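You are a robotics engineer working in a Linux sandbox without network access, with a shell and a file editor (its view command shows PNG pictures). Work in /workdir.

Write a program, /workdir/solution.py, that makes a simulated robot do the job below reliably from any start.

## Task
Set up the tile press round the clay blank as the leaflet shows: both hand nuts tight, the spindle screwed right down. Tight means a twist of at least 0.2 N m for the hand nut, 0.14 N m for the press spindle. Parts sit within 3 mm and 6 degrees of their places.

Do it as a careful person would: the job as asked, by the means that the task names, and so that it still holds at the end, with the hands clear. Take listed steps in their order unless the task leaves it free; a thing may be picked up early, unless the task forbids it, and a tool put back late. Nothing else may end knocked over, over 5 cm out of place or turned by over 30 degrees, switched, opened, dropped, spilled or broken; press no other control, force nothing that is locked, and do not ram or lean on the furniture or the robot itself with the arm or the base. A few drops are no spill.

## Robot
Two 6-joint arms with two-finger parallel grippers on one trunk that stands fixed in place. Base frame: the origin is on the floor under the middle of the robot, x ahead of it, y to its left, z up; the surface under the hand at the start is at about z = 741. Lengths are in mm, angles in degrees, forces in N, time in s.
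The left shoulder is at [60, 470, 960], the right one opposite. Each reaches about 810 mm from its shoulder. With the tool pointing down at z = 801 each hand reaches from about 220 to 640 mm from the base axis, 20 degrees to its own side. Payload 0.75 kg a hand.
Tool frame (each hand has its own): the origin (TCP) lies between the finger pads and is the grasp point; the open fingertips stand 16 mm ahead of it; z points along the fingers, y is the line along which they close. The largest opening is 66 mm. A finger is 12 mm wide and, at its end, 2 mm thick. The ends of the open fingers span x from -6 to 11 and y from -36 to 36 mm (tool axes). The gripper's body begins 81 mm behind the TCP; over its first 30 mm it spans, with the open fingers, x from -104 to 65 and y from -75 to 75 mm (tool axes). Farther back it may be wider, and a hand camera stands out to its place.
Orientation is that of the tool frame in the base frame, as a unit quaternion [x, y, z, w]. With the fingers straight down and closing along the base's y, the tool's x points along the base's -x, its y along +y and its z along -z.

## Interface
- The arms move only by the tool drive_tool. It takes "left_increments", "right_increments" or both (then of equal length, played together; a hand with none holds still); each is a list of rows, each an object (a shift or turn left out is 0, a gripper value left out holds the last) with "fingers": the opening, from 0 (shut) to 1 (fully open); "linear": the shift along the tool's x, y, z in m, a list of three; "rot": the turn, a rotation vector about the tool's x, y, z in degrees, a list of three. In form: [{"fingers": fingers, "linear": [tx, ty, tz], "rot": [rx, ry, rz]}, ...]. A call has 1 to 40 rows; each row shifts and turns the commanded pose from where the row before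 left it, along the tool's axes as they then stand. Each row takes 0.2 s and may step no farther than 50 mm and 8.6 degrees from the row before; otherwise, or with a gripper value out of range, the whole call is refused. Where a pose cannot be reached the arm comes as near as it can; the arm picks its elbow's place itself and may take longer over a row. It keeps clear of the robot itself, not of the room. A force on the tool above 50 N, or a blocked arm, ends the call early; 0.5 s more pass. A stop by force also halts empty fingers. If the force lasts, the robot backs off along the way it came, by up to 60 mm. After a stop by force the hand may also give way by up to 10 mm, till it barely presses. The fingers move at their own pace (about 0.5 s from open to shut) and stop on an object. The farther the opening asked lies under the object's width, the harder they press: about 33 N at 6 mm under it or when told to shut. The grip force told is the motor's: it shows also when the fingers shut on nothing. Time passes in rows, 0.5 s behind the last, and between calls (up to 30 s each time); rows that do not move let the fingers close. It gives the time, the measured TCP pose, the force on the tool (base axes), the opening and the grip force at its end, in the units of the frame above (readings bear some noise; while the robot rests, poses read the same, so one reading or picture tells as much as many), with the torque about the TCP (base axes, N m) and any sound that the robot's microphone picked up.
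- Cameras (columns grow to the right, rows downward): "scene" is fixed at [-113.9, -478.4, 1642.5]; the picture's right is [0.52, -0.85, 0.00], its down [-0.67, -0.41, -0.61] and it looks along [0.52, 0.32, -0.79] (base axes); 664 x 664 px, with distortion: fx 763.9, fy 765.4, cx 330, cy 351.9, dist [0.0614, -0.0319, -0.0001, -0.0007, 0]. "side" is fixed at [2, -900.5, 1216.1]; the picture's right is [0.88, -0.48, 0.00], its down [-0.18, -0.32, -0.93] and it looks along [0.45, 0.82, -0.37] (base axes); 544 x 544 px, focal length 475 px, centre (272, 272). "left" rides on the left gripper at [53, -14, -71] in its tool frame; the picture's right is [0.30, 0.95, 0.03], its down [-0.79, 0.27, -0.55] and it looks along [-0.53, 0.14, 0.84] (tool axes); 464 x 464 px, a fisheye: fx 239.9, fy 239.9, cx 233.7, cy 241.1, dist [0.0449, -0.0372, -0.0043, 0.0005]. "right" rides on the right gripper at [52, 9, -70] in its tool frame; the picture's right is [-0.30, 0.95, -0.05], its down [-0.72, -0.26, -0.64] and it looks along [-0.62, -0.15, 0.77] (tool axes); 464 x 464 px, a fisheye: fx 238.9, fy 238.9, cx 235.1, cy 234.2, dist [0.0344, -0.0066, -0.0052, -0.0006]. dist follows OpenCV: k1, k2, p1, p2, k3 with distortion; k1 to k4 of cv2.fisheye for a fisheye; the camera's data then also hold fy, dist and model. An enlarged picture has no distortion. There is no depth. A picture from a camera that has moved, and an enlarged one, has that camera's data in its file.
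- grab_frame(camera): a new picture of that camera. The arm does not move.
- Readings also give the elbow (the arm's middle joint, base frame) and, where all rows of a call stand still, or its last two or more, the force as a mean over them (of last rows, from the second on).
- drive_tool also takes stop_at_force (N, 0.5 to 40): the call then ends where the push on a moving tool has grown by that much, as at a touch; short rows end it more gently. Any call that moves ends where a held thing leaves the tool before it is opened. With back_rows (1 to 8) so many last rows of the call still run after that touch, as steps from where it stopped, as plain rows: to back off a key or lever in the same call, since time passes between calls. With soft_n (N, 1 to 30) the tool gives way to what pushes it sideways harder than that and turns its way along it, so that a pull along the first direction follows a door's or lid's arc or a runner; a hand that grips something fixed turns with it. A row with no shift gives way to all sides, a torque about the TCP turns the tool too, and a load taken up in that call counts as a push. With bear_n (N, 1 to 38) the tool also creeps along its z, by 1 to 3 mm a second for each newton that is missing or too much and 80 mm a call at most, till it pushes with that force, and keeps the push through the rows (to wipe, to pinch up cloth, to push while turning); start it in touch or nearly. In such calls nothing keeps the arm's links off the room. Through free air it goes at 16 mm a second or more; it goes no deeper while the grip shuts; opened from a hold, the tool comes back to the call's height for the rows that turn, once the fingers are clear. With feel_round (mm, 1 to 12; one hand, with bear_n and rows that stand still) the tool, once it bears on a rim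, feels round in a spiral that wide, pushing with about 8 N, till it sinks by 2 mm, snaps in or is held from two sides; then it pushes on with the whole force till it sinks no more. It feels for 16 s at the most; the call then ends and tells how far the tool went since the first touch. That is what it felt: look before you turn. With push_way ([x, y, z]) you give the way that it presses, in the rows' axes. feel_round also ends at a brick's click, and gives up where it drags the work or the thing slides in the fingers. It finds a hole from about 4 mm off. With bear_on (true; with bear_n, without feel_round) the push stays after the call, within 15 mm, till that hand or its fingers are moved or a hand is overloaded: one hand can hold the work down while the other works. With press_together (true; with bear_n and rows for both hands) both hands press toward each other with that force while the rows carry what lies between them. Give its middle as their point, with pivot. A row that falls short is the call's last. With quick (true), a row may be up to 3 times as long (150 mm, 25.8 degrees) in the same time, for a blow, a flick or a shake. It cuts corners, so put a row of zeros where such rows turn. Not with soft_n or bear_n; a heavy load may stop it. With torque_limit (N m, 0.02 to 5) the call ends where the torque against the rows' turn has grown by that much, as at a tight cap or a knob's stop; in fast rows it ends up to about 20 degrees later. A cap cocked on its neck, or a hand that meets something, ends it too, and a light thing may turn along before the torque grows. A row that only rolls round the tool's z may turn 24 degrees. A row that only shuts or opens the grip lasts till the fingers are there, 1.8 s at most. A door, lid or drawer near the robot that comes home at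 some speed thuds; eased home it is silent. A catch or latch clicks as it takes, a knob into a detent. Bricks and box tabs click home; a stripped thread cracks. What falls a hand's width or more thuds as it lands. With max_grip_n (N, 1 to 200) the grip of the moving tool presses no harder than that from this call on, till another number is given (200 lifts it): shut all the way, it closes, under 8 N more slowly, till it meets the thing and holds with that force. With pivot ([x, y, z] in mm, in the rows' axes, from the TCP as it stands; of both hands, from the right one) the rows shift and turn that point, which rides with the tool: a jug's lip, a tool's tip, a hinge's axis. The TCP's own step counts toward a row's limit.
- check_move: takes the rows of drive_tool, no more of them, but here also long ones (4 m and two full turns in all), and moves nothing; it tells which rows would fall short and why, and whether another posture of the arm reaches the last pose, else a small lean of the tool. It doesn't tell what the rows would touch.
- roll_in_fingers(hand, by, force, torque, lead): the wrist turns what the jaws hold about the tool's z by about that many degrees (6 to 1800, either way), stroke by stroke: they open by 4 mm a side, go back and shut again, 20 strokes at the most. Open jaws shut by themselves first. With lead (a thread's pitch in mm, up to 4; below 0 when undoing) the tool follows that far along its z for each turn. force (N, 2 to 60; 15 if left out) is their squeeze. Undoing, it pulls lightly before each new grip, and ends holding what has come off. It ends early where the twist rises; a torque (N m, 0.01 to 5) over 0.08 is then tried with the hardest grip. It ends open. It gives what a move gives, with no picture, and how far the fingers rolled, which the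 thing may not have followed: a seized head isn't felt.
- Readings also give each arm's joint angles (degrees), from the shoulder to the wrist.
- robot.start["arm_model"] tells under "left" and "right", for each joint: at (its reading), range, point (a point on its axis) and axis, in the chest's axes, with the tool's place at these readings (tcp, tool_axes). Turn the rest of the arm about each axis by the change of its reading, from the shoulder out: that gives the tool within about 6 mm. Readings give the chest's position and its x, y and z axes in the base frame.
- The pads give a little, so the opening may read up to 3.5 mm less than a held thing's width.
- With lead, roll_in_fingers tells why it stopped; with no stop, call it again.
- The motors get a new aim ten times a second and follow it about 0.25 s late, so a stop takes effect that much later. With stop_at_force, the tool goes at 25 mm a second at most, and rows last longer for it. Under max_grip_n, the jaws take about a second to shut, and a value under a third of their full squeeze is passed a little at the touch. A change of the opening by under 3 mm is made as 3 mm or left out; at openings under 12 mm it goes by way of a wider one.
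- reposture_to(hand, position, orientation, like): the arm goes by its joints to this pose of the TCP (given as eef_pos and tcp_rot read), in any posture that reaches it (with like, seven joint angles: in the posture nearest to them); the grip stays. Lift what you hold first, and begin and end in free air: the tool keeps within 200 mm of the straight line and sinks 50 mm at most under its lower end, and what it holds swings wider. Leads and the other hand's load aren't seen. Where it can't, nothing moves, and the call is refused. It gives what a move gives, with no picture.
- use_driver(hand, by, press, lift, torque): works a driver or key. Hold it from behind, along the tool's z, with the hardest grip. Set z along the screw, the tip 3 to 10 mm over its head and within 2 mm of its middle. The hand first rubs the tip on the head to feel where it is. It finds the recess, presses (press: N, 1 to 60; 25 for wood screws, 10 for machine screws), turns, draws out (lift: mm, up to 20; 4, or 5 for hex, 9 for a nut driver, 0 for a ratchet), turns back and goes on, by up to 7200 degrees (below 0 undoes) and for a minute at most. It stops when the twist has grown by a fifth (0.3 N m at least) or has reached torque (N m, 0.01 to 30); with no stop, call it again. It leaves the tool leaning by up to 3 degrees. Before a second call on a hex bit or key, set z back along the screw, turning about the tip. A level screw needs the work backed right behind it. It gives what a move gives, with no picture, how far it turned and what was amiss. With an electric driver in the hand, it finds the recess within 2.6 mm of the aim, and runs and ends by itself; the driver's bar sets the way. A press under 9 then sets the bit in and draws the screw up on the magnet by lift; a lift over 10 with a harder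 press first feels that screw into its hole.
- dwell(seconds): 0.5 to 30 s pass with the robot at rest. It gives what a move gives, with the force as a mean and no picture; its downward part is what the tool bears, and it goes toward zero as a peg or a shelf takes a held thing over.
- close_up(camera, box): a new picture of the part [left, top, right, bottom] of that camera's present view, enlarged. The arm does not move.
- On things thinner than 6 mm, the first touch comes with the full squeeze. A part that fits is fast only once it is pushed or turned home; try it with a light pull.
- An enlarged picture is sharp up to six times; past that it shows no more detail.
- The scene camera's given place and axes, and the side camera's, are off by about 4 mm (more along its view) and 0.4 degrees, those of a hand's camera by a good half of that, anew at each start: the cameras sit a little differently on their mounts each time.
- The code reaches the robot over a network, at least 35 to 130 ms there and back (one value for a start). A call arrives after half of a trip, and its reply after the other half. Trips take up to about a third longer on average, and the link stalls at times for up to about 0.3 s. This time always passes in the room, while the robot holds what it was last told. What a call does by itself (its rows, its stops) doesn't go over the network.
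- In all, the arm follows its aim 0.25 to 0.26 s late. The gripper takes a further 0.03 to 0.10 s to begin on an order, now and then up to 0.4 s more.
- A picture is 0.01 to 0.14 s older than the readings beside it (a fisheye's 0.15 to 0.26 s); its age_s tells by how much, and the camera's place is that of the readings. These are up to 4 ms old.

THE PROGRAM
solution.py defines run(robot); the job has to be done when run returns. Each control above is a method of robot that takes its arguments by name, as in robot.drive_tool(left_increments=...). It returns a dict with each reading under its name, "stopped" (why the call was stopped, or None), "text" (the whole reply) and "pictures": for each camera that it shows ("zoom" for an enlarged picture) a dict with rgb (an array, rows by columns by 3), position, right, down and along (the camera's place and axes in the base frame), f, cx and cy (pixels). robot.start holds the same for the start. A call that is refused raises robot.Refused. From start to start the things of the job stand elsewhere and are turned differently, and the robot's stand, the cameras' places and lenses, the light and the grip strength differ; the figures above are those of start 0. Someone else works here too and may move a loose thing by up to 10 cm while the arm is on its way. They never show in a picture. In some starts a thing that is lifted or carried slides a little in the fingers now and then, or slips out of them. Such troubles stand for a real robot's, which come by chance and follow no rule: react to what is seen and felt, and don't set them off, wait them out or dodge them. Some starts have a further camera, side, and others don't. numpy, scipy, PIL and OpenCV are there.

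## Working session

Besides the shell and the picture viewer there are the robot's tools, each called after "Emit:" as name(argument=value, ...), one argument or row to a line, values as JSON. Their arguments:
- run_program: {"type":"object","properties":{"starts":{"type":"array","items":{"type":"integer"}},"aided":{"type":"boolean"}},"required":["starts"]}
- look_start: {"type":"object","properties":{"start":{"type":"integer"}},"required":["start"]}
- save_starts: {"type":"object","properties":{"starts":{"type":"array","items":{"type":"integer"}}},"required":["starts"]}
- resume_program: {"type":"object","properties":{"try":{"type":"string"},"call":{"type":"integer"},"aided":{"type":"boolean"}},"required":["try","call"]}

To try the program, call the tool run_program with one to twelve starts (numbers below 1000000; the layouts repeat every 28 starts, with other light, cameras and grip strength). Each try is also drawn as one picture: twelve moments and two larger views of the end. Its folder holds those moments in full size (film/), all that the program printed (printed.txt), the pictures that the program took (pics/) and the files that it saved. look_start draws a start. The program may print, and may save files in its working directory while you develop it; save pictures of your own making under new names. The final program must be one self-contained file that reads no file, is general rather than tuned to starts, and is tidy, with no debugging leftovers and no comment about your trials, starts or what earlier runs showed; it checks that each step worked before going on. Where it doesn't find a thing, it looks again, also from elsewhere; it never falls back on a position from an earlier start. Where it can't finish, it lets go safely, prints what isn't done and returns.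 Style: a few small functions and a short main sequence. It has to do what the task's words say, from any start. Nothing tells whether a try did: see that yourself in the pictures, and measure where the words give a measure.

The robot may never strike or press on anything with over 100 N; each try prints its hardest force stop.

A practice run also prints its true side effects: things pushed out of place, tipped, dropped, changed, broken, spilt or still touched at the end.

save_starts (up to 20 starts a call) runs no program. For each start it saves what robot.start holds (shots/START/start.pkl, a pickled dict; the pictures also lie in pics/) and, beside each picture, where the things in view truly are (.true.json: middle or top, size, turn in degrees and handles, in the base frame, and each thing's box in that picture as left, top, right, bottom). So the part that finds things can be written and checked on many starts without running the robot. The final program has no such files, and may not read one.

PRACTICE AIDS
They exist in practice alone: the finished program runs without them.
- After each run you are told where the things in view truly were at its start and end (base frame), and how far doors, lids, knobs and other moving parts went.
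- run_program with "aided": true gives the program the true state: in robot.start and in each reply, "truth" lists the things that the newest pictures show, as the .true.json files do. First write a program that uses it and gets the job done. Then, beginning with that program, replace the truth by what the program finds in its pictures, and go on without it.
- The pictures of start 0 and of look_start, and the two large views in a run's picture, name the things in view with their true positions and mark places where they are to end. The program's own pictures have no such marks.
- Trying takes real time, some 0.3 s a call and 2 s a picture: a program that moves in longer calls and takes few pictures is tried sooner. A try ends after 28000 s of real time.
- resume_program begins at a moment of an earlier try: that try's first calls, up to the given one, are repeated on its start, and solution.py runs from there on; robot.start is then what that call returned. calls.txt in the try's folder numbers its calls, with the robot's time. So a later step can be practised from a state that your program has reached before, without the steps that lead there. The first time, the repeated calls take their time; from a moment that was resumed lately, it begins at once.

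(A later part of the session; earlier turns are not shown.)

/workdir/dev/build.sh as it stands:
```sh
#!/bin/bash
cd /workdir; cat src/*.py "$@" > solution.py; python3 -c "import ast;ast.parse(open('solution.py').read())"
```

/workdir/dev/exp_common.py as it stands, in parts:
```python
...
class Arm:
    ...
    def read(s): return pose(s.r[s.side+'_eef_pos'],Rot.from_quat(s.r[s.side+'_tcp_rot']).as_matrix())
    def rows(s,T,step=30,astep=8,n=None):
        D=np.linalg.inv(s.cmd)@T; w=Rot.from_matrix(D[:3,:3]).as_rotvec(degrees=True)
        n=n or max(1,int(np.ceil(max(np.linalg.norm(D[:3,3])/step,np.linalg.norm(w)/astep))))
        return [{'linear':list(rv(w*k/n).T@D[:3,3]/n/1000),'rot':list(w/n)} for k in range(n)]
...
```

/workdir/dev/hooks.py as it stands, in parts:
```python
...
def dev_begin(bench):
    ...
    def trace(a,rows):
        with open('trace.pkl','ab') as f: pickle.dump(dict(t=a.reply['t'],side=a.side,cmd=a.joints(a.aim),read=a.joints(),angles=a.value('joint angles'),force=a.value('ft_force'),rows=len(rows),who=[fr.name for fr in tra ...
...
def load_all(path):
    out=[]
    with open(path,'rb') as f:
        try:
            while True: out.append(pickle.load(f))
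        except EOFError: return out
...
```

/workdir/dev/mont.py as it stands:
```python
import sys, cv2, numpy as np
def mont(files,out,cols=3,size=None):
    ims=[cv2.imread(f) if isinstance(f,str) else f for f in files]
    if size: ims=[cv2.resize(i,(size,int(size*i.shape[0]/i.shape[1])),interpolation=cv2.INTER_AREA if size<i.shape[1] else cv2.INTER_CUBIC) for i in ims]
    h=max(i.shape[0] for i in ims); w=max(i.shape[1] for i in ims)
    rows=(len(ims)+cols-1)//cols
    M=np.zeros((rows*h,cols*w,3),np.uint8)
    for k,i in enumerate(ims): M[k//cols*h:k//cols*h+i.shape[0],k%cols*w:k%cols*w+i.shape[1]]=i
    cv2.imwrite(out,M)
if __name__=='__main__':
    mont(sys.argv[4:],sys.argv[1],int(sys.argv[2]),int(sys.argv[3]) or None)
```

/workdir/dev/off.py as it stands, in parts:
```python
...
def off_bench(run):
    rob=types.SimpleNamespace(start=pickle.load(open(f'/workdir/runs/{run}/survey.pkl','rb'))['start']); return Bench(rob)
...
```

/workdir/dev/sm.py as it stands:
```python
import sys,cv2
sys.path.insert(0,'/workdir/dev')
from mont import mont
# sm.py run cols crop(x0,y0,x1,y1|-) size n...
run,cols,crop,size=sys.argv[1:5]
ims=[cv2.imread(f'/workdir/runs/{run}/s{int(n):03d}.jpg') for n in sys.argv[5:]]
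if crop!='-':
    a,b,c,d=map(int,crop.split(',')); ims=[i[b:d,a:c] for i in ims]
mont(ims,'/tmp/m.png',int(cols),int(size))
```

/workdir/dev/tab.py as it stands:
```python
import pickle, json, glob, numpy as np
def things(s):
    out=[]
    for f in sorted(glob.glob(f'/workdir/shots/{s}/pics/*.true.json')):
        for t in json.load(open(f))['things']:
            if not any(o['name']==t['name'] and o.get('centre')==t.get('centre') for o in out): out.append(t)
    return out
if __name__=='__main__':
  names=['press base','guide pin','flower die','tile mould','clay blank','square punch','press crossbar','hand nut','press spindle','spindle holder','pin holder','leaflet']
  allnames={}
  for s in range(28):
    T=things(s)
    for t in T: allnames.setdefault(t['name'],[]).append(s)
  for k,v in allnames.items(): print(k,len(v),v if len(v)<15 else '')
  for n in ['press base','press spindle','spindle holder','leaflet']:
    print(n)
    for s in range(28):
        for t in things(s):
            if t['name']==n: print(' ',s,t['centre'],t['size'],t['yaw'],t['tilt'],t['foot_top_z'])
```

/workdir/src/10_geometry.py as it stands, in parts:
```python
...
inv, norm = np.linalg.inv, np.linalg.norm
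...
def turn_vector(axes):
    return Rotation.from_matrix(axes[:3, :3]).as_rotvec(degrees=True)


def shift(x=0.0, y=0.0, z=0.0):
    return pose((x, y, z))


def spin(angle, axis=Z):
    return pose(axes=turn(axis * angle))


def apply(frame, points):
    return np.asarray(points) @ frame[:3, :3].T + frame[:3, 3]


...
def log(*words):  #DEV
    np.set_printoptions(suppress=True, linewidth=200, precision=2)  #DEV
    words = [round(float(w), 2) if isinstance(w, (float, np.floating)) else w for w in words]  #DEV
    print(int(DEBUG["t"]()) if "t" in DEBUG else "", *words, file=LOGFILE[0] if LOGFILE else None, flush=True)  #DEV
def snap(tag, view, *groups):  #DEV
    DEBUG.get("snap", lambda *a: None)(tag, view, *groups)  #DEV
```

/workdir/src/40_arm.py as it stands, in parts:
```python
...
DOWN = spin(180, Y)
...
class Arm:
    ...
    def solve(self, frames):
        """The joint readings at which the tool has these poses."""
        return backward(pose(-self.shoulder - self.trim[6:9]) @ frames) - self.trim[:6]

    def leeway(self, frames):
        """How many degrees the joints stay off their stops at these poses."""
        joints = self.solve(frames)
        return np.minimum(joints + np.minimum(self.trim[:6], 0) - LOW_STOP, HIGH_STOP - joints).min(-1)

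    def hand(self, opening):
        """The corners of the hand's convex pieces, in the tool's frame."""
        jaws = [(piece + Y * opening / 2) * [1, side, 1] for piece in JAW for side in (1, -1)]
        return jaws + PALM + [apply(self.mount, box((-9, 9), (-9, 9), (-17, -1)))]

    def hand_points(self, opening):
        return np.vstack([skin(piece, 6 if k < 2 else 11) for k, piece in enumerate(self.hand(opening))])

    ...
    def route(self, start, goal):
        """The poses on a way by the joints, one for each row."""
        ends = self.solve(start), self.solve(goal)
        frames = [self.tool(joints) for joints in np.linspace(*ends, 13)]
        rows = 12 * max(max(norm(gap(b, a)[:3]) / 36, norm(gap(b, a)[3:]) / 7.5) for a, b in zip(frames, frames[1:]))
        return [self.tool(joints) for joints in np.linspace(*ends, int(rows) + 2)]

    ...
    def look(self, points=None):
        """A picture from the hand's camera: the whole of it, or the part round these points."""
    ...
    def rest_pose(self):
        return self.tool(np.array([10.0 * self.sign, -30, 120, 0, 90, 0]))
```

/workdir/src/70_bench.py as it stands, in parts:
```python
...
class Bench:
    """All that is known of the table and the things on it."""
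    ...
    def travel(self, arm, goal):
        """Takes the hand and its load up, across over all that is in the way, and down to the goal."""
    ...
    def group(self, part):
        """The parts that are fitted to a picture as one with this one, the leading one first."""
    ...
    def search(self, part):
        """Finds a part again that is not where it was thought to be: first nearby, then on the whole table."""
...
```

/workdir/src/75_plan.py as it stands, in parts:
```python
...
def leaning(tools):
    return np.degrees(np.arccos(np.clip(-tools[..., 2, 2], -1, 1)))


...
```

View /tmp/m.png

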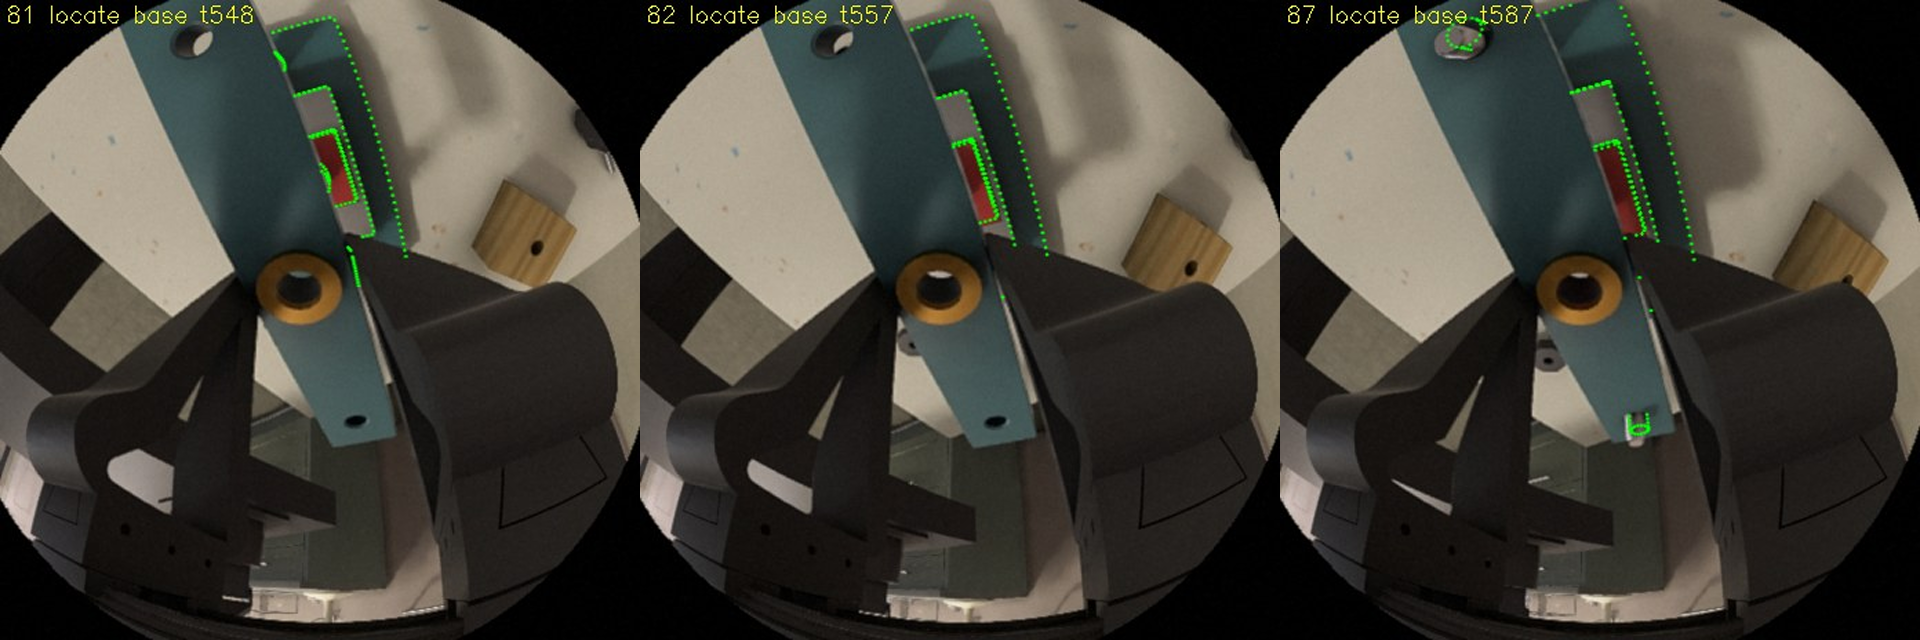

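```bash
cd /workdir && cat > dev/st2.py <<'E'
import sys,re,glob,numpy as np
# per attempt: lined xy, felt z / seen z (xy)
kind=sys.argv[1]
for d in sorted(sum([glob.glob(f'/workdir/runs/{a}*') for a in sys.argv[2:]],[])):
    o=''; cur=None; n=0
    for l in open(d+'/log.txt'):
        w=l.split()
        if len(w)<2: continue
        if w[1]=='MARK' and w[2]=='step': cur=w[4]; o+=' ||' if cur==kind else ''; n=0
        if cur!=kind or w[1] not in('lined','felt','seen'): continue
        v=[float(x) for x in re.findall(r'\[(.*?)\]',l)[0].split()]
        n+=w[1]=='lined'
        if n>3: continue
        if w[1]=='lined': o+=f' L({v[0]:.1f},{v[1]:.1f})'
        elif w[1]=='felt': o+=f" {'f' if 'feel' in l else 'b'}{'S' if 'SANK' in l else ''}{v[2]:.1f}"
        else: o+=f'/{v[2]:.1f}({v[0]:.1f},{v[1]:.1f})'
    print(d.split('start')[1],o)
E
for k in nut pin punch crossbar spindle die; do echo $k; python3 dev/st2.py $k 022; done
```

```text
nut
0  || L(-0.5,0.1) b4.5/4.5(0.6,-0.0) fS1.9/2.2(1.3,0.1) || L(-0.9,0.1) b3.8/4.0(-2.4,0.4) f3.9/3.9(-2.5,-8.3) L(-0.2,-0.3) b3.9/3.9(0.4,0.3) fS0.6/0.8(1.4,-0.1)
12 
18 
2  || L(0.5,-0.1) b4.4/4.5(-1.2,0.6) fS-0.3/0.9(0.6,-1.1) || L(-0.3,0.2) b0.0/0.1(-0.6,-0.7)
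26  || L(-0.1,-1.0) b0.2/0.3(-0.3,-0.8) || L(-0.2,-0.2) b0.3/0.1(0.3,-0.1)
4  || L(-0.8,-0.8) b4.3/4.1(-2.4,0.2) fS0.6/0.6(0.2,-0.1) || L(-0.4,0.8) b4.2/4.0(-0.7,1.1) fS0.6/1.0(1.2,0.0)
7  || L(-0.7,0.6) b-0.2/-0.1(0.2,-0.4) || L(-0.6,0.1) b-0.7/-0.7(0.5,0.4)
9  || L(-0.1,0.7) b4.5/4.3(-0.0,0.6) f1.3/-0.1(-0.8,-4.7) || L(-0.1,1.7) b5.3/5.7(-3.0,2.3) f0.9/0.7(-11.0,11.9) L(0.5,-1.2) b2.7/3.0(-1.0,-0.5) f2.8/2.8(-4.8,-6.6) L(0.6,0.3) b2.8/2.9(-0.9,-0.3) f2.4/2.1(-1.0,-2.1)
pin
0  || L(1.3,0.9) b-1.2/-1.5(-0.8,0.4) || L(0.5,-0.0) b-2.1/-2.4(-1.0,0.5)
12  || L(-0.0,0.5) b-1.4/-1.3(-0.3,-0.1) || L(0.2,0.2) b-1.4/-1.1(0.4,0.8)
18  || L(-0.6,-0.8) b10.5/10.6(-0.7,-0.7) fS-0.5/-0.8(-0.2,-0.4) || L(-0.3,-0.1) b9.2/9.0(-0.4,-0.1) f-1.7/-1.5(-0.1,-0.0)
2  || L(-0.5,0.7) b-1.1/-1.0(-1.1,0.3) || L(0.1,-0.2) b-1.6/-1.9(1.1,0.3)
26  || L(0.0,-0.7) b-1.6/-1.8(-1.5,-0.6) || L(-0.0,1.1) b-1.6/-1.5(0.9,-0.1)
4  || L(0.5,0.2) b8.3/7.2(-0.4,-0.0) f-3.4/-3.4(-2.0,-0.6) || L(0.7,0.2) b-0.8/-1.2(-0.0,0.3)
7  || L(-0.6,0.6) b-1.5/-2.0(-1.3,-0.8) || L(0.6,0.6) b-1.9/-1.8(0.7,-0.1)
9  || L(1.8,0.7) b12.2/11.8(2.0,2.8) fS-0.5/-0.2(1.0,-0.2) || L(-0.3,0.1) b-1.9/-2.0(0.2,0.9)
punch
0  || L(0.4,-0.6) b-1.8/-1.4(-1.1,0.3)
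12  || L(-0.1,-0.6) b-2.1/-2.0(0.6,1.5)
18 
2  || L(-0.5,-0.2) b-1.2/-1.3(-1.7,0.4)
26  || L(-0.3,1.0) b-1.9/-0.8(-1.4,1.2)
4  || L(-2.5,1.2) b3.4/3.4(-5.2,2.2) f-1.7/-1.7(-4.4,-2.1)
7  || L(-0.3,0.2) b-1.6/-1.6(-0.9,-1.8)
9  || L(0.6,0.1) b-0.7/-0.3(-0.2,1.9)
crossbar
0  || L(-0.4,0.3) b25.4/24.2(-0.4,-0.2) fS-0.5/-0.8(-0.7,0.3)
12  || L(0.5,0.5) b26.8/30.7(0.1,0.7) fS5.0/4.8(2.3,-1.4) L(-0.2,-0.2) b31.0/31.8(-0.5,-0.3) fS5.9/5.2(0.6,-1.3) L(-0.0,-0.2) b31.1/31.4(0.6,-1.0) fS6.9/6.0(2.5,-1.1)
18 
2  || L(-1.7,-0.3) b26.7/27.4(-0.9,0.2) fS1.4/1.9(1.4,0.3)
26  || L(0.0,0.4) b0.1/0.4(-0.8,0.2)
4  || L(0.5,0.0) b0.3/0.1(-1.7,-0.1)
7  || L(0.6,0.4) b1.7/0.0(-0.5,0.2)
9  || L(0.2,-0.2) b0.4/-0.0(-0.8,0.8)
spindle
0  || L(-0.0,0.7) b22.9/23.4(-0.5,1.1) fS-2.8/-2.2(3.2,-2.9)
12 
18 
2  || L(0.5,1.3) b26.2/26.4(0.9,1.1) f26.6/26.8(1.4,5.2) L(-0.1,-0.6) b-4.9/-4.5(0.7,0.2)
26  || L(-0.3,0.6) b-1.9/-2.2(0.2,1.0)
4  || L(-0.0,0.8) b-0.8/-1.5(-0.5,0.7)
7  || L(0.1,-0.4) b-2.8/-2.1(0.8,0.2)
9  ||
die
0  || L(0.1,-0.1) b-0.6/-1.0(-0.8,0.2)
12  || L(-0.8,0.4) b-0.2/-1.1(-1.1,0.9)
18  || L(-0.5,0.7) b-0.7/-0.7(-0.4,-0.8)
2  || L(0.3,0.8) b-0.5/-1.1(0.2,1.0)
26  || L(-0.7,1.4) b-0.4/-0.9(-0.5,1.0)
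4  || L(-0.4,0.8) b-0.2/-0.6(0.3,1.0)
7  || L(0.3,0.0) b-1.1/-0.9(-0.3,-0.8)
9  || L(-0.1,0.1) b-0.5/-0.9(0.5,0.9)
```

```bash
cd /workdir && grep -A400 "MARK step 8" runs/022_start9/log.txt | grep -E "plan|pick|gripped|TROUBLE|TRUTH|search|hold" | cut -c1-170 | head -42
```

```text
695 plan nut 0.69 now 0.25 direct 0.69 arm 1 goal [413.08  81.57 853.67] lean 29.98 30.11 w 27.39
718 pick nut off [ -3.46   1.32 -41.64  -0.05   0.2    0.74]
719 gripped 0.0 27.39 25.7
719 TROUBLE the fingers did not get hold of the nut
719    TRUTH hand nut [509.0, 195.0, 857.0] 166.0 0 [849.0, 865.0] {}
719    TRUTH hand nut [283.0, -160.0, 745.0] 157.0 0 [737.0, 753.0] {}
735 search nut 150 0.76
735 plan nut 0.69 now 0.25 direct 0.69 arm 1 goal [413.08  81.57 853.67] lean 29.98 30.11 w 27.39
748 pick nut off [-0.46  0.31  0.66  0.05  0.04  0.1 ]
749 gripped 26.5 27.39 32.9
752 hold nut 0.81 [ 0.2  -0.11 -0.25  0.04  0.06  0.26] 0.81 [ 0.65 -0.1  -0.27  0.02  1.75  0.43]
759 hold nut 0.78 [ 0.14  0.06 -0.23  0.08  0.14  0.03] 0.79 [ 0.2   0.08 -0.42  0.13  0.02 -0.03]
790 hold nut 0.77 [ 0.12 -0.03 -0.15  0.08  0.06  0.08] 0.78 [ 0.29 -0.04 -0.18  0.19  0.63  0.11]
821 hold nut 0.78 [ 0.16 -0.01 -0.15  0.08  0.13 -0.05] 0.78 [ 0.79 -0.01  0.03  0.1   2.75  0.06]
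983 plan spindle 1.88 now 0.0 direct 3.29 arm 1 via [350.31 -36.87 739.63] lean 1.89 1.89 w 47.46
1004 pick spindle off [-0.01 -0.31  1.63 -0.08  0.02 -0.51]
1006 gripped 45.9 47.46 32.7
1009 hold spindle 0.52 [-0.63  0.2   0.05  0.   -0.28 -0.03] 0.59 [-1.41  0.22  0.84 -0.01 -0.44 -0.09]
1013 TROUBLE the right arm was stopped: stopped in row 13 (right hand): the held thing left the tool; the commanded pose is now the measured one
1013    TRUTH press spindle [384.0, -66.0, 753.0] 46.0 73 [716.0, 790.0] {}
1027 search spindle 150 0.57
1027 plan spindle 1.82 now 0.0 direct 3.31 arm 1 via [355.89 -25.46 739.71] lean 3.18 3.18 w 47.46
1045 pick spindle off [-0.81 -1.15 -0.38 -0.17  0.12 -0.77]
1046 gripped 46.1 47.46 32.8
1049 hold spindle 0.55 [-0.04  0.06  0.06 -0.02 -0.07 -0.05] 0.55 [-0.46 -0.02  0.91 -0.07  0.01 -0.  ]
1054 hold spindle 0.53 [-0.03  0.22  0.04  0.01  0.1   0.13] 0.57 [-0.51  0.33  0.83  0.01  0.59 -0.15]
1061 plan spindle 1.12 now 0.65 direct 1.12 arm 0 goal [458.23 137.1  818.86] lean 48.44 24.91 w 47.46
1090 pick spindle off [  3.82  -1.24 -80.41  -0.23   0.03   0.46]
1091 gripped 0.0 47.46 26.3
1091 TROUBLE the fingers did not get hold of the spindle
1091    TRUTH press spindle [320.0, -13.0, 753.0] -84.0 73 [710.0, 796.0] {}
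1113 search spindle 150 0.65
1113 plan spindle 1.12 now 0.65 direct 1.12 arm 0 goal [458.23 137.1  818.86] lean 48.19 24.91 w 47.46
1143 pick spindle off [  2.41   1.11 -82.8    0.64  -0.21  -0.31]
1145 gripped 0.0 47.46 25.3
1145 TROUBLE the fingers did not get hold of the spindle
1145    TRUTH press spindle [320.0, -13.0, 753.0] -84.0 73 [710.0, 796.0] {}
1166 search spindle 150 0.61
1166 plan spindle 1.12 now 0.65 direct 1.12 arm 0 goal [458.23 137.1  818.86] lean 48.2 24.91 w 47.46
1197 pick spindle off [ -1.75  -0.42 -86.6   -0.34  -0.01  -0.11]
1198 gripped 0.0 47.46 26.1
1198 TROUBLE the fingers did not get hold of the spindle
```

```bash
cd /workdir && cat > dev/tr.py <<'E'
exec(open('/workdir/dev/off.py').read())
T=load_all(f'/workdir/runs/{sys.argv[1]}/trace.pkl'); a=list(map(float,sys.argv[2:]))
np.set_printoptions(precision=1)
for b in T:
    if any(x<=b['t']<=y for x,y in zip(a[::2],a[1::2])): print(b['t'],b['side'][0],[w for w in b['who'] if w not in('follow','line','go')][-1],b['rows'],'read',b['read'],'lag',b['read']-b['cmd'],b['force'],b['tip'],b.get('said',''))
E
python3 dev/tr.py 022_start9 700 720 740 749 1061 1092; sed -n '/^695 plan/,/^719/p' runs/022_start9/log.txt | cut -c1-120 | grep -v snap
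```

```text
700.9 l travel 17 read [  9.3 -32.  121.   -0.7  90.1  -1.3] lag [-0.8 -1.5  0.8 -0.8 -0.  -1.2] [ 3.1 -0.1  1.3] [ 250.5  508.4 1033. ] 
705.9 r travel 23 read [ 67.1  31.3 105.3 -29.8  61.8 -43.8] lag [-1.7  0.1  0.6 -0.2 -0.1  1.4] [-0.2 -3.2  2.5] [ 293.2 -172.6  782.9] 
707.8 r lower 6 read [ 67.   31.3 105.3 -29.8  61.8 -43.8] lag [-1.6 -3.6  0.4  1.4  3.9 -0.6] [-1.2 -2.7  1.8] [ 293.3 -172.6  782.8] 
708.8 r lower 6 read [ 67.   31.2 105.4 -29.8  61.8 -43.8] lag [-1.6 -3.7  0.4  1.4  4.  -0.6] [ 1.  -0.9 -0.2] [ 293.2 -172.8  783.2] 
710.0 r lower 7 read [ 67.1  31.3 105.2 -30.   61.8 -44.2] lag [-1.6 -3.6  0.3  1.2  4.  -1.1] [ 3.8 -1.   0.3] [ 293.7 -171.8  783.3] 
711.1 r lower 7 read [ 67.3  30.9 105.3 -30.   61.2 -45.6] lag [-1.3 -4.  -0.2  1.2  3.4 -2.5] [6.6 0.3 1.6] [ 293.2 -168.   784.9] 
713.6 r lower 10 read [ 67.6  30.8 105.2 -30.1  61.3 -45.7] lag [-1.1 -6.1  0.8  1.4  4.5 -3.8] [ 7.8 -3.9  2.5] [ 292.7 -166.3  786.3] 
715.0 r lower 9 read [ 67.7  30.7 105.2 -29.8  61.1 -45.6] lag [-1.  -6.2  0.7  1.6  4.3 -3.8] [ 8.3 -5.   4. ] [ 291.7 -165.1  786.1] 
716.3 r lower 9 read [ 67.9  30.7 105.1 -29.8  61.6 -45.1] lag [-0.8 -6.2  0.7  1.6  4.8 -3.2] [10.  -5.8  4.1] [ 290.6 -165.1  787.4] 
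717.7 r lower 9 read [ 68.   30.7 104.9 -29.8  61.7 -45.3] lag [-0.6 -6.2  0.5  1.7  4.9 -3.4] [10.7 -4.7  5.3] [ 290.2 -164.   787.9] 
719.7 r grip 1 read [ 68.   30.7 104.9 -29.8  61.6 -45.2] lag [-0.3 -2.1  0.2  0.5  1.5 -1. ] [11.  -5.6  5.8] [ 290.2 -163.6  787.7] 
740.1 r travel 10 read [ 61.4  39.5  88.4 -12.8  79.3 -22.5] lag [-0.2 -0.1 -0.3  0.1  0.2 -0.3] [0.3 0.8 1.7] [ 284.8 -163.8  783.5] 
743.1 r lower 6 read [ 61.3  42.3  88.6 -12.6  76.4 -20.7] lag [ 0.1 -0.5 -0.  -0.1  0.2  0.2] [0.8 0.5 0.9] [ 283.8 -164.5  759.5] 
745.5 r lower 4 read [ 61.1  44.1  88.4 -12.5  75.  -20.5] lag [ 0.  -0.3  0.5 -0.1  0.1 -0.3] [-1.2 -2.9  1. ] [ 283.6 -165.6  745.3] 
747.1 r lower 5 read [ 61.2  43.8  88.4 -12.6  74.9 -20.2] lag [ 0.1 -0.6  0.5 -0.2 -0.   0.1] [-1.5 -2.5  1.4] [ 284.4 -164.4  747.2] 
1063.0 l grip 1 read [ 11.4 -32.1 121.8  -1.3  90.1   0.4] lag [-0.1  0.5 -0.2 -0.1 -0.2 -0.1] [0.5 0.5 1.2] [ 246.6  512.9 1029.3] 
1068.5 r travel 25 read [-11.3 -29.7 120.2   1.2  89.5  -1.7] lag [-1.2  0.8  0.   1.1 -0.7 -1.6] [ 3.  -0.5  0.8] [ 256.4 -508.5 1032.2] 
1075.3 l travel 32 read [-76.6  32.6  98.5  63.3  48.3  66.5] lag [ 1.9 -3.1 -0.1 -2.4  1.8  3.8] [-0.8  7.1  9.2] [312.1   3.2 839.6] 
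1077.3 l lower 12 read [-76.5  32.6  98.4  63.2  48.2  66.9] lag [ 1.9 -6.3  0.1 -6.1  3.2  8.6] [-0.3  6.3  8.7] [312.1   2.8 839.6] 
1078.8 l lower 12 read [-76.8  32.6  98.4  63.7  47.9  66.9] lag [ 1.6 -6.4  0.  -5.6  2.9  8.6] [2.9 1.9 6.5] [309.9  -0.6 840.7] 
1080.4 l lower 12 read [-78.2  32.3  98.8  63.2  47.5  66.6] lag [ 0.2 -6.6  0.4 -6.2  2.5  8.3] [2.7 0.  6.8] [296.9  -5.  839.1] 
1081.7 l lower 10 read [-78.3  32.3  98.9  63.5  47.   66.5] lag [ 0.1 -6.6  0.6 -5.9  2.1  8.2] [ 2.4 -0.6  9.2] [295.5  -6.5 838.9] 
1084.0 l lower 18 read [-78.2  32.2  99.2  63.9  46.6  65.7] lag [ -0.1 -11.5   1.5 -10.1   3.1  13.2] [ 2.3 -2.2  8.6] [295.5  -6.5 838.5] 
1085.8 l lower 18 read [-79.   31.9  99.6  63.5  46.6  67.7] lag [ -0.9 -11.8   1.8 -10.5   3.   15.2] [-0.6  1.8  6.3] [288.1  -8.1 838.8] 
1087.5 l lower 18 read [-78.8  32.   99.5  63.8  46.3  66.7] lag [ -0.7 -11.7   1.7 -10.3   2.7  14.1] [-1.5  3.3  5.9] [290.2  -8.6 838.6] 
1089.2 l lower 18 read [-78.7  32.   99.5  64.1  47.   66.1] lag [ -0.6 -11.6   1.8 -10.    3.5  13.6] [-2.7  5.   9.3] [292.3  -6.3 839.3] 
1091.5 l grip 1 read [-78.7  32.   99.5  64.   47.   66.1] lag [-0.3 -3.6  0.3 -3.1  1.4  4.3] [-0.5  5.2  8.6] [292.3  -6.4 839.3] 
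695 plan nut 0.69 now 0.25 direct 0.69 arm 1 goal [413.08  81.57 853.67] lean 29.98 30.11 w 27.39
707 locate nut 0.72 [ 1.31  0.04 -0.79 -0.   -0.01  0.94]
707    lower [ -6.53  10.11 -24.01   0.48   0.37   3.41]
708    lower [ -6.43  10.31 -24.41   0.48   0.37   3.41]
710    lower [ -7.01   9.34 -24.54   0.64   0.36   2.81]
711    lower [ -6.42   5.52 -26.12   0.27  -0.06   1.18]
712 locate nut 0.72 [-0.07  0.1   0.2  -0.02  0.   -0.67]
713    lower [ -6.07   3.91 -40.09   0.13   0.08   0.2 ]
715    lower [ -5.02   2.67 -39.91  -0.19  -0.02   0.27]
716    lower [ -3.94   2.74 -41.18  -0.07   0.23   0.67]
717    lower [ -3.55   1.63 -41.68  -0.05   0.2    0.53]
718 locate nut 0.71 [ 0.15 -0.22  0.02  0.    0.    0.21]
718 pick nut off [ -3.46   1.32 -41.64  -0.05   0.2    0.74]
719 gripped 0.0 27.39 25.7
```

```bash
cd /workdir && cat > dev/x_guard.py <<'E'

def run(robot):
    bench=Bench(robot); dev_begin(bench); rng=np.random.default_rng(1); out=[]
    for a in bench.arms[::-1]: bench.travel(a,a.rest_pose())
    a=bench.arms[0]
    for T in (shift(420,60,930)@spin(0)@spin(35,Y)@DOWN, shift(330,330,900)@spin(45)@spin(35,Y)@DOWN):
        bench.travel(a,T); snap('trunk',a.look())
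    for arm in bench.arms:
        bench.travel(arm,shift(400,150*arm.sign,900)@DOWN); n=0
        while n<220:
            T=shift(rng.uniform(200,380),arm.sign*rng.uniform(-150,500),rng.uniform(755,900))@spin(rng.uniform(-90,90))@spin(-rng.uniform(0,60),Y)@DOWN@spin(rng.uniform(0,360))
            if arm.leeway(T)<3: continue
            n+=1; m=inv(arm.aim)@T; rows=[]; prev=arm.aim
            for f in arm.route(arm.aim,T)[1:][::-4][::-1]:
                m=inv(prev)@f; prev=f; rows.append({'linear':(m[:3,3]/1000).tolist(),'rot':turn_vector(m).tolist()})
            r=robot.check_move(**{arm.side+'_increments':rows}); out.append((arm.side,T,arm.solve(T),len(rows),r['text']))
    pickle.dump(out,open('guard.pkl','wb')); print({k:v for k,v in r.items()})
E
dev/build.sh dev/hooks.py dev/x_guard.py
```

```text
(no output)
```

Emit:
run_program(
  starts=[9],
  aided=true,
)

```text
start 9: the program ran to its end; ended at 51 s after 451 calls; force stops 0; side effects: none; picture: runs/023_start9/film.png
truly, at the start (base frame, mm): press base middle [518.0, 22.0, 799.0], turned -91.0 degrees; guide pin middle [327.0, 292.0, 765.0], turned -62.0 degrees; guide pin middle [346.0, 257.0, 765.0], turned -62.0 degrees; flower die middle [570.0, 299.0, 744.0], turned 83.0 degrees; tile mould middle [427.0, 273.0, 747.0], turned 124.0 degrees; clay blank middle [346.0, 421.0, 743.0], turned 148.0 degrees; square punch middle [613.0, -166.0, 751.0], turned 158.0 degrees; press crossbar middle [334.0, 61.0, 747.0], turned 110.0 degrees; hand nut middle [357.0, -79.0, 745.0], turned -10.0 degrees; hand nut middle [283.0, -160.0, 745.0], turned 157.0 degrees; press spindle middle [393.0, -158.0, 753.0], turned 105.0 degrees; pin holder middle [336.0, 275.0,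 747.0], turned -62.0 degrees; spindle holder middle [521.0, -135.0, 772.0], turned -96.0 degrees
truly, at the end (base frame, mm): press base middle [518.0, 22.0, 799.0], turned -91.0 degrees; guide pin middle [327.0, 292.0, 765.0], turned -62.0 degrees; guide pin middle [346.0, 257.0, 765.0], turned -62.0 degrees; flower die middle [570.0, 299.0, 744.0], turned 83.0 degrees; tile mould middle [427.0, 273.0, 747.0], turned 124.0 degrees; clay blank middle [346.0, 421.0, 743.0], turned 148.0 degrees; square punch middle [613.0, -166.0, 751.0], turned 158.0 degrees; press crossbar middle [334.0, 61.0, 747.0], turned 110.0 degrees; hand nut middle [357.0, -79.0, 745.0], turned -10.0 degrees; hand nut middle [283.0, -160.0, 745.0], turned 157.0 degrees; press spindle middle [393.0, -158.0, 753.0], turned 105.0 degrees; spindle holder middle [521.0, -135.0, 772.0], turned -96.0 degrees; folded orange t-shirt middle [405.0, 673.0, 767.0]; folded orange t-shirt middle [405.0, 664.0, 747.0]; pin holder middle [336.0, 275.0, 747.0], turned -62.0 degrees
{'stopped': None, 'text': 'every row is in reach', 'every row is in reach': '', 'truth': [{'name': 'press base', 'centre': [518.0, 22.0, 799.0], 'size': [198.0, 99.0, 124.0], 'yaw': -91.0, 'tilt': 0, 'foot_top_z': [737.0, 861.0]}, {'name': 'guide pin', 'centre': [327.0, 292.0, 765.0], 'size': [8.0, 8.0, 46.0], 'yaw': -62.0, 'tilt': 0, 'foot_top_z': [742.0, 788.0]}, {'name': 'guide pin', 'centre': [346.0, 257.0, 765.0], 'size': [8.0, 8.0, 46.0], 'yaw': -62.0, 'tilt': 0, 'foot_top_z': [742.0, 788.0]}, {'name': 'flower die', 'centre': [570.0, 299.0, 744.0], 'size': [99.0, 55.0, 13.0], 'yaw': 83.0, 'tilt': 0, 'foot_top_z': [737.0, 750.0]}, {'name': 'tile mould', 'centre': [427.0, 273.0, 747.0], 'size': [99.0, 55.0, 20.0], 'yaw': 124.0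, 'tilt': 0, 'foot_top_z': [737.0, 757.0]}, {'name': 'clay blank', 'centre': [346.0, 421.0, 743.0], 'size': [43.0, 43.0, 11.0], 'yaw': 148.0, 'tilt': 0, 'foot_top_z': [737.0, 748.0]}, {'name': 'square punch', 'centre': [613.0, -166.0, 751.0], 'size': [45.0, 45.0, 28.0], 'yaw': 158.0, 'tilt': 0, 'foot_top_z': [737.0, 765.0]}, {'name': 'press crossbar', 'centre': [334.0, 61.0, 747.0], 'size': [188.0, 32.0, 19.0], 'yaw': 110.0, 'tilt': 0, 'foot_top_z': [737.0, 756.0]}, {'name': 'hand nut', 'centre': [357.0, -79.0, 745.0], 'size': [30.0, 30.0, 16.0], 'yaw': -10.0, 'tilt': 0, 'foot_top_z': [737.0, 753.0]}, {'name': 'hand nut', 'centre': [283.0, -160.0, 745.0], 'size': [30.0, 30.0, 16.0], 'yaw': 157.0, 'tilt': 0, 'foot_top_z': [737.0, 753.0]}, {'name': 'press spindle', 'centre': [393.0, -158.0, 753.0], 'size': [48.0, 48.0, 79.0], 'yaw': 105.0, 'tilt': 73, 'foot_top_z': [716.0, 790.0]}, {'name': 'spindle holder', 'centre': [521.0, -135.0, 772.0], 'size': [69.0, 69.0, 40.0], 'yaw': -96.0, 'tilt': 90, 'foot_top_z': [737.0, 807.0]}, {'name': 'folded orange t-shirt', 'centre': [405.0, 673.0, 767.0], 'corners': [[542.0, 673.0, 776.0], [428.0, 819.0, 767.0], [270.0, 670.0, 777.0], [405.0, 538.0, 776.0]], 'top_z': 778.0}, {'name': 'folded orange t-shirt', 'centre': [405.0, 664.0, 747.0], 'corners': [[541.0, 659.0, 756.0], [434.0, 808.0, 750.0], [271.0, 668.0, 757.0], [399.0, 531.0, 757.0]], 'top_z': 757.0}, {'name': 'pin holder', 'centre': [336.0, 275.0, 747.0], 'size': [79.0, 44.0, 20.0], 'yaw': -62.0, 'tilt': 0, 'foot_top_z': [737.0, 757.0]}], 'pictures': {}}
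```

```bash
cd /workdir && python3 dev/sm.py 023_start9 2 - 600 1 2; python3 - <<'E'
import pickle,re,collections
G=pickle.load(open('/workdir/runs/023_start9/guard.pkl','rb'))
c=collections.Counter(re.sub(r'-?[\d.]+','N',g[4]).replace('left','S').replace('right','S')[-330:] for g in G)
for k,v in c.most_common(6): print(v,k,'\n')
E
```

```text
345 every row is in reach 

56 S hand would fall short: row N (row N: the arm would meet the robot's body; short by N mm and N degrees; no clear posture reaches the last pose from here; it does with the tool turned by [N, N, N] degrees about the base axes) 

23 S hand would fall short: row N (row N: the arm would meet the robot's body; short by N mm and N degrees; no clear posture reaches the last pose from here) 

5 S hand would fall short: row N, N (row N: the arm would meet the robot's body; short by N mm and N degrees; no clear posture reaches the last pose from here; it does with the tool turned by [N, N, N] degrees about the base axes) 

5 S hand would fall short: row N, N (row N: the arm would meet the robot's body; short by N mm and N degrees; no clear posture reaches the last pose from here) 

2 S hand would fall short: row N, N, N (row N: the arm would meet the robot's body; short by N mm and N degrees; no clear posture reaches the last pose from here) 
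```

View /tmp/m.png

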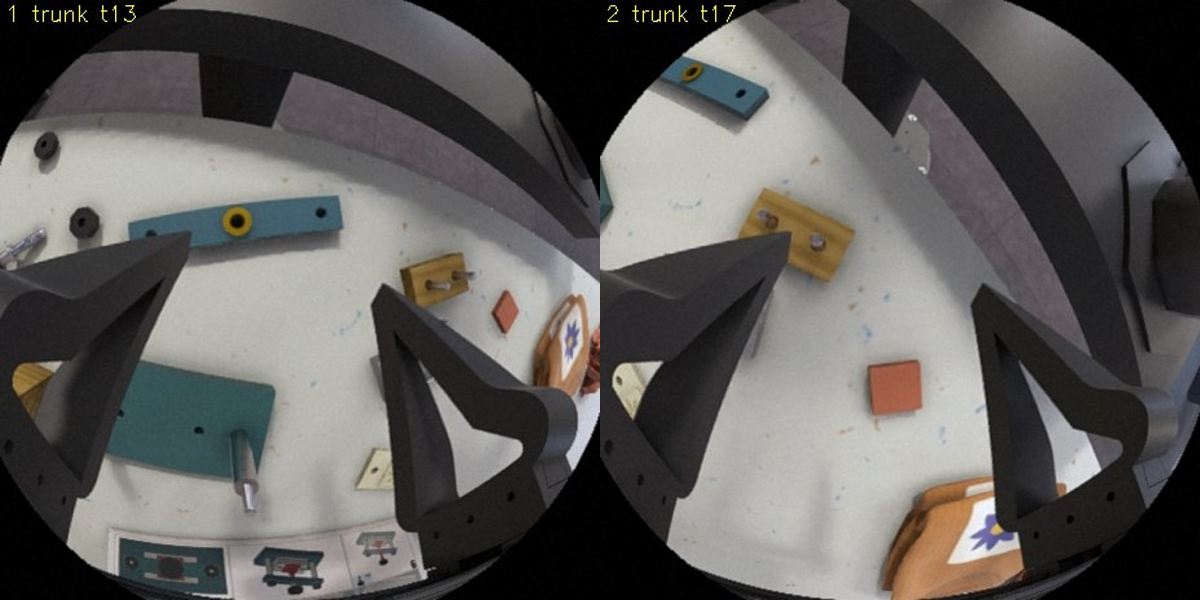

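```bash
cd /workdir && cat > /tmp/a.py <<'E'
exec(open('/workdir/dev/off.py').read())
G=pickle.load(open('/workdir/runs/023_start9/guard.pkl','rb')); b=off_bench('022_start9')
H={a.side:a.hand_points(66) for a in b.arms}
bad=np.array(["robot's body" in g[4] for g in G]); print(bad.sum(),[g[4] for g in G if 'short' in g[4] and "robot's body" not in g[4]][:3])
P=[apply(g[1],H[g[0]]) for g in G]
res=[]
for z0 in range(850,1000,10):
  for zl in range(760,z0-20,20):
    m=np.array([min(p[(p[:,2]<z0)&(p[:,2]>zl),0].min(initial=999),999) for p in P])
    for x0 in range(80,240,4): res.append((((m<x0)!=bad).sum(),z0,zl,x0))
res.sort(); print(res[:6]); _,z0,zl,x0=res[0]
d=np.array([np.maximum(np.maximum(p[:,0]-x0,p[:,2]-z0),zl-p[:,2]).min() for p in P])
print('bad',np.sort(d[bad])[-14:]); print('ok',np.sort(d[~bad])[:14])
for g,k,dd in zip(G,bad,d):
    if k and dd>8: print(g[0],g[1][:3,3],g[2],dd,g[4][30:130])
print(b.robot.start['chest position'],b.arms[0].shoulder)
for s in (0,4,7): print(off_bench(f'022_start{s}').arms[0].shoulder)
E
python3 /tmp/a.py
```

```text
95 []
[(np.int64(27), 850, 760, 168), (np.int64(27), 850, 780, 168), (np.int64(27), 850, 800, 168), (np.int64(28), 850, 760, 156), (np.int64(28), 850, 780, 156), (np.int64(28), 850, 820, 168)]
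bad [-3.81 -3.15 -2.74 -2.69 -2.48 -2.26 -1.88 -0.91  5.18  8.73 10.12 12.53 17.95 18.82]
ok [-18.11 -17.22 -16.15 -13.69  -9.33  -8.85  -7.84  -7.58  -7.52  -7.51  -6.52  -5.4   -5.07  -4.98]
left [236.22 492.34 864.95] [  49.74  -29.13  169.12  -57.73   45.31 -103.7 ] 17.951057183151477 w 7 (row 7: the arm would meet the robot's body; short by 40.0 mm and 29.0 degrees; no clear posture
left [213.54 475.86 833.3 ] [-40.9  -17.99 168.3   51.23  42.46  87.37] 12.528785500210006 w 7 (row 7: the arm would meet the robot's body; short by 44.0 mm and 21.0 degrees; no clear posture
left [229.32 417.7  816.75] [   1.08   -9.1   158.06  -29.76   33.98 -109.28] 8.732039315930706 w 5 (row 5: the arm would meet the robot's body; short by 13.0 mm and 5.0 degrees; no clear posture 
left [250.76 473.73 783.95] [   3.76   -0.56  158.65   -9.25   15.72 -126.19] 10.122010788276299 w 5 (row 5: the arm would meet the robot's body; short by 9.0 mm and 3.0 degrees; no clear posture r
right [ 242.93 -434.4   876.93] [  62.36  -17.92  164.61  -59.65   57.65 -103.25] 18.824020705096387 ow 8 (row 8: the arm would meet the robot's body; short by 32.0 mm and 25.0 degrees; no clear postur
[-0.1, -0.1, 960.0] [ 59.9 469.9 960. ]
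[ 60.  470.1 959.8]
[ 60.1 469.9 959.8]
[ 59.9 470.1 959.9]
```

```bash
cd /workdir && cat > /tmp/a.py <<'E'
exec(open('/workdir/dev/off.py').read())
from scipy.optimize import differential_evolution
G=[g for g in pickle.load(open('/workdir/runs/023_start9/guard.pkl','rb')) if g[2][2]<150]; b=off_bench('022_start9')
import re
def lastbad(g):
    m=re.search(r'short: row ([\d, ]+)',g[4]); return bool(m) and int(m.group(1).split(',')[-1])==g[3]
bad=np.array([lastbad(g) for g in G]); T=np.array([g[1] for g in G]); print(len(G),bad.sum())
H={a.side:np.vstack(a.hand(66)) for a in b.arms}; H={a.side:a.hand_points(66)[::3] for a in b.arms}
P=[apply(g[1],H[g[0]])[:400] for g in G]; P=np.array([apply(g[1],H['left']) for g in G])
def d(p):
    x0,z0,zl=p[:3]; return np.hypot(np.maximum(P[...,0]-x0,0),np.maximum(np.maximum(P[...,2]-z0,zl-P[...,2]),0)).min(1)-p[3]
def loss(p): return np.log1p(np.exp(np.clip(d(p)*np.where(bad,1,-1)/3,-30,30))).sum()
r=differential_evolution(loss,[(0,200),(760,1000),(600,900),(5,80)],maxiter=40,seed=1); dd=d(r.x); print(r.x,r.fun,((dd<0)!=bad).sum())
print('bad',np.sort(dd[bad])[-10:]); print('ok',np.sort(dd[~bad])[:10])
for g,k,e in zip(G,bad,dd):
    if (k and e>2) or (not k and e<-3): print(k,g[0],g[1][:3,3],g[2],round(e),'lean',leaning(g[1]).round(),'xaxis',g[1][:3,0])
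E
python3 /tmp/a.py
```

```text
375 65
[165.32 816.34 820.64  13.64] 19.636639125137872 6
bad [-3.5  -2.92 -2.74 -2.46 -1.84 -1.76 -1.6   0.82  1.21  3.91]
ok [-6.73 -6.67 -1.91  0.35  0.46  0.47  1.14  1.76  2.68  2.72]
False left [335.45 149.08 836.12] [-60.06  20.32 139.49 143.7   41.71 -27.27] -7 lean 59.0 xaxis [0.68 0.34 0.65]
True left [223.76 123.46 798.25] [-67.9   18.4  122.84  13.84  26.74 -46.62] 4 lean 14.0 xaxis [-0.82  0.52 -0.24]
False right [320.76 -96.93 778.7 ] [ 72.37  35.18 117.72 -94.67  42.93  29.32] -7 lean 51.0 xaxis [ 0.44 -0.83  0.33]
```

```bash
cd /workdir && sed -n '/MARK step 5/,/MARK step 6/p' runs/022_start4/log.txt | cut -c1-150 | grep -v snap | tail -18; python3 dev/tr.py 022_start18 500 504; cat > dev/st3.py <<'E'
import sys,re,glob,numpy as np
# landing statistics of the last lowers before 'lined' and 'pick'
for key in('lined','pick'):
  R=[]
  for d in sorted(sum([glob.glob(f'/workdir/runs/{a}*') for a in sys.argv[1:]],[])):
    seq=[]
    for l in open(d+'/log.txt'):
        w=l.split()
        if len(w)<2 or w[1]=='snap': continue
        if w[1]=='lower': seq.append([float(x) for x in re.findall(r'\[(.*?)\]',l)[0].split()][:3]); last=seq
        else:
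            if w[1]==key: R.append((d.split('/')[-1],w[0],np.array(last)))
            seq=[]
  print(key,len(R),'tries',np.bincount([len(r[2]) for r in R]))
  for k in range(6):
    a=np.array([r[2][k] for r in R if len(r[2])>k])
    if len(a): print(' try',k,len(a),'median xy %.2f z mean %.2f sd %.2f'%(np.median(np.hypot(a[:,0],a[:,1])),a[:,2].mean(),a[:,2].std()))
  for r in R:
    if np.hypot(*r[2][-1][:2])>(1.3 if key=='lined' else 2) and abs(r[2][-1][2])<20: print('  ',r[0],r[1],' '.join(str(v.round(1)) for v in r[2]))
E
python3 dev/st3.py 022
```

```text
404 gripped 19.4 20.8 32.6
408 hold punch 0.77 [-0.13 -0.45 -0.39  0.13 -0.33 -0.24] 0.77 [-0.08 -0.36 -0.79  0.06 -0.61 -0.3 ]
412 hold punch 0.69 [-0.04 -0.01 -0.11  0.13 -0.18  0.01] 0.72 [ 0.42  0.07 -0.29 -0.58  2.67  0.14]
412 locate base 0.66 [ 0.34 -0.83 -0.41 -0.09 -0.06  0.29]
414    lower [-2.9   2.35  0.05  0.07  0.08  0.41]
415    lower [-0.22  2.75  1.82  0.63 -0.26  0.39]
417    lower [-0.37  1.17  1.55  0.15 -0.01  0.07]
419    lower [-1.27 -2.3  -2.63 -0.38  0.37 -0.14]
419 lined 4.73 [-2.47  1.2  13.35  0.35  0.41  0.14] [-0.4 -0.5  0.8]
421 felt {'seconds': np.float64(1.9636864)} [-4.46  2.17  3.4   0.78  0.94 -0.02] [-1.3 -2.3  6.9] 
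422 locate base 0.62 [-0.15 -0.57 -0.04  0.18  0.04  0.14]
422 seen [-5.17  2.25  3.43  0.83  0.76 -0.16]
439 felt {'feel_round': 4} [-4.31 -2.08 -1.68  1.16 -0.63 -0.67] [3.6 1.  5.3] the right tool went : [-4.5, -0.2, -4.9]
440 locate base 0.37 [-0.17  0.79  0.25 -0.02 -0.14 -0.1 ]
440 seen [-4.37 -2.1  -1.7   1.13 -0.53 -0.65]
445 locate base 0.47 [-0.    0.62  0.07 -0.13 -0.16 -0.05]
445 mounted punch 0.36 [-0.7  -0.72 -1.31 -0.73 -0.13  0.3 ]
445 MARK step 6 crossbar
501.5 l lower 5 read [ -15.9   41.3   75.6   -1.7   64.1 -104.7] lag [-0.  -0.2 -0.5 -0.2  0.5  0.3] [-0.8  0.7  1.7] [547.6 315.9 791.6] 
502.7 l insert 3 read [ -16.    41.9   76.4   -1.4   62.4 -105.5] lag [-0.1 -0.5 -0.1 -0.  -0.1 -0.3] [ 0.9 -0.3  0.9] [547.9 316.8 782.7] 
lined 98 tries [ 0 25 38 14 21]
 try 0 98 median xy 1.42 z mean -0.15 sd 1.86
 try 1 73 median xy 0.91 z mean 0.03 sd 1.49
 try 2 35 median xy 1.14 z mean 0.21 sd 1.78
 try 3 21 median xy 1.15 z mean -0.27 sd 1.02
   022_start0 280 [ 1.6 -0.3  1.7] [-1.7 -1.5 -1. ] [ 0.4  1.4 -0.3] [ 0.6  1.4 -0.4]
   022_start2 369 [-0.2  0.9 -1.2] [ 1.7 -0.2 -1.7] [-0.2 -1.1  0.4] [-0.8 -1.7  1. ]
   022_start2 447 [-0.3 -0.4 -3. ] [ 0.2 -1.8 -0.7] [-0.7 -0.9 -2.1] [-1.7  0.1  1.2]
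   022_start26 454 [-1.3  0.   0.1] [-1.4  0.4  0.4] [ 0.1 -1.2  0.9] [0.7 1.3 0.3]
   022_start4 419 [-2.9  2.4  0. ] [-0.2  2.8  1.8] [-0.4  1.2  1.6] [-1.3 -2.3 -2.6]
   022_start9 220 [-1.3 -0.8  0.6] [-1.1 -0.2  0.9] [ 2.2 -2.2  2.8] [ 0.8  1.7 -1. ]
   022_start9 353 [-1.1 -1.  -0.8] [-1.  1.  1.] [-0.6 -1.   0.6] [ 2.3  2.  -0.1]
   022_start9 765 [ 1.5 -0.7  1.1] [ 1.5  0.1 -0.2] [-0.2 -1.1 -2.8] [-1.4  1.   1.3]
   022_start9 797 [ 2.7 -1.2  5.8] [1.8 1.3 5.9] [1.2 1.8 6.1] [ 1.3 -0.4 -2.1]
pick 115 tries [ 0 71 23  9 12]
 try 0 115 median xy 1.12 z mean -4.00 sd 17.09
 try 1 44 median xy 1.23 z mean -10.44 sd 26.42
 try 2 21 median xy 1.21 z mean -22.93 sd 34.32
 try 3 12 median xy 1.78 z mean -39.13 sd 38.50
   022_start12 198 [0.1 2.3 3.5] [ 1.6 -0.2  0.6] [-1.5 -0.6 -4.1] [-2.1 -0.3 -1.2]
   022_start26 681 [-0.3 -1.9 -1.8] [1.  0.9 1.9] [-3.  -2.6 -3.3] [1.7 2.1 2.6]
```

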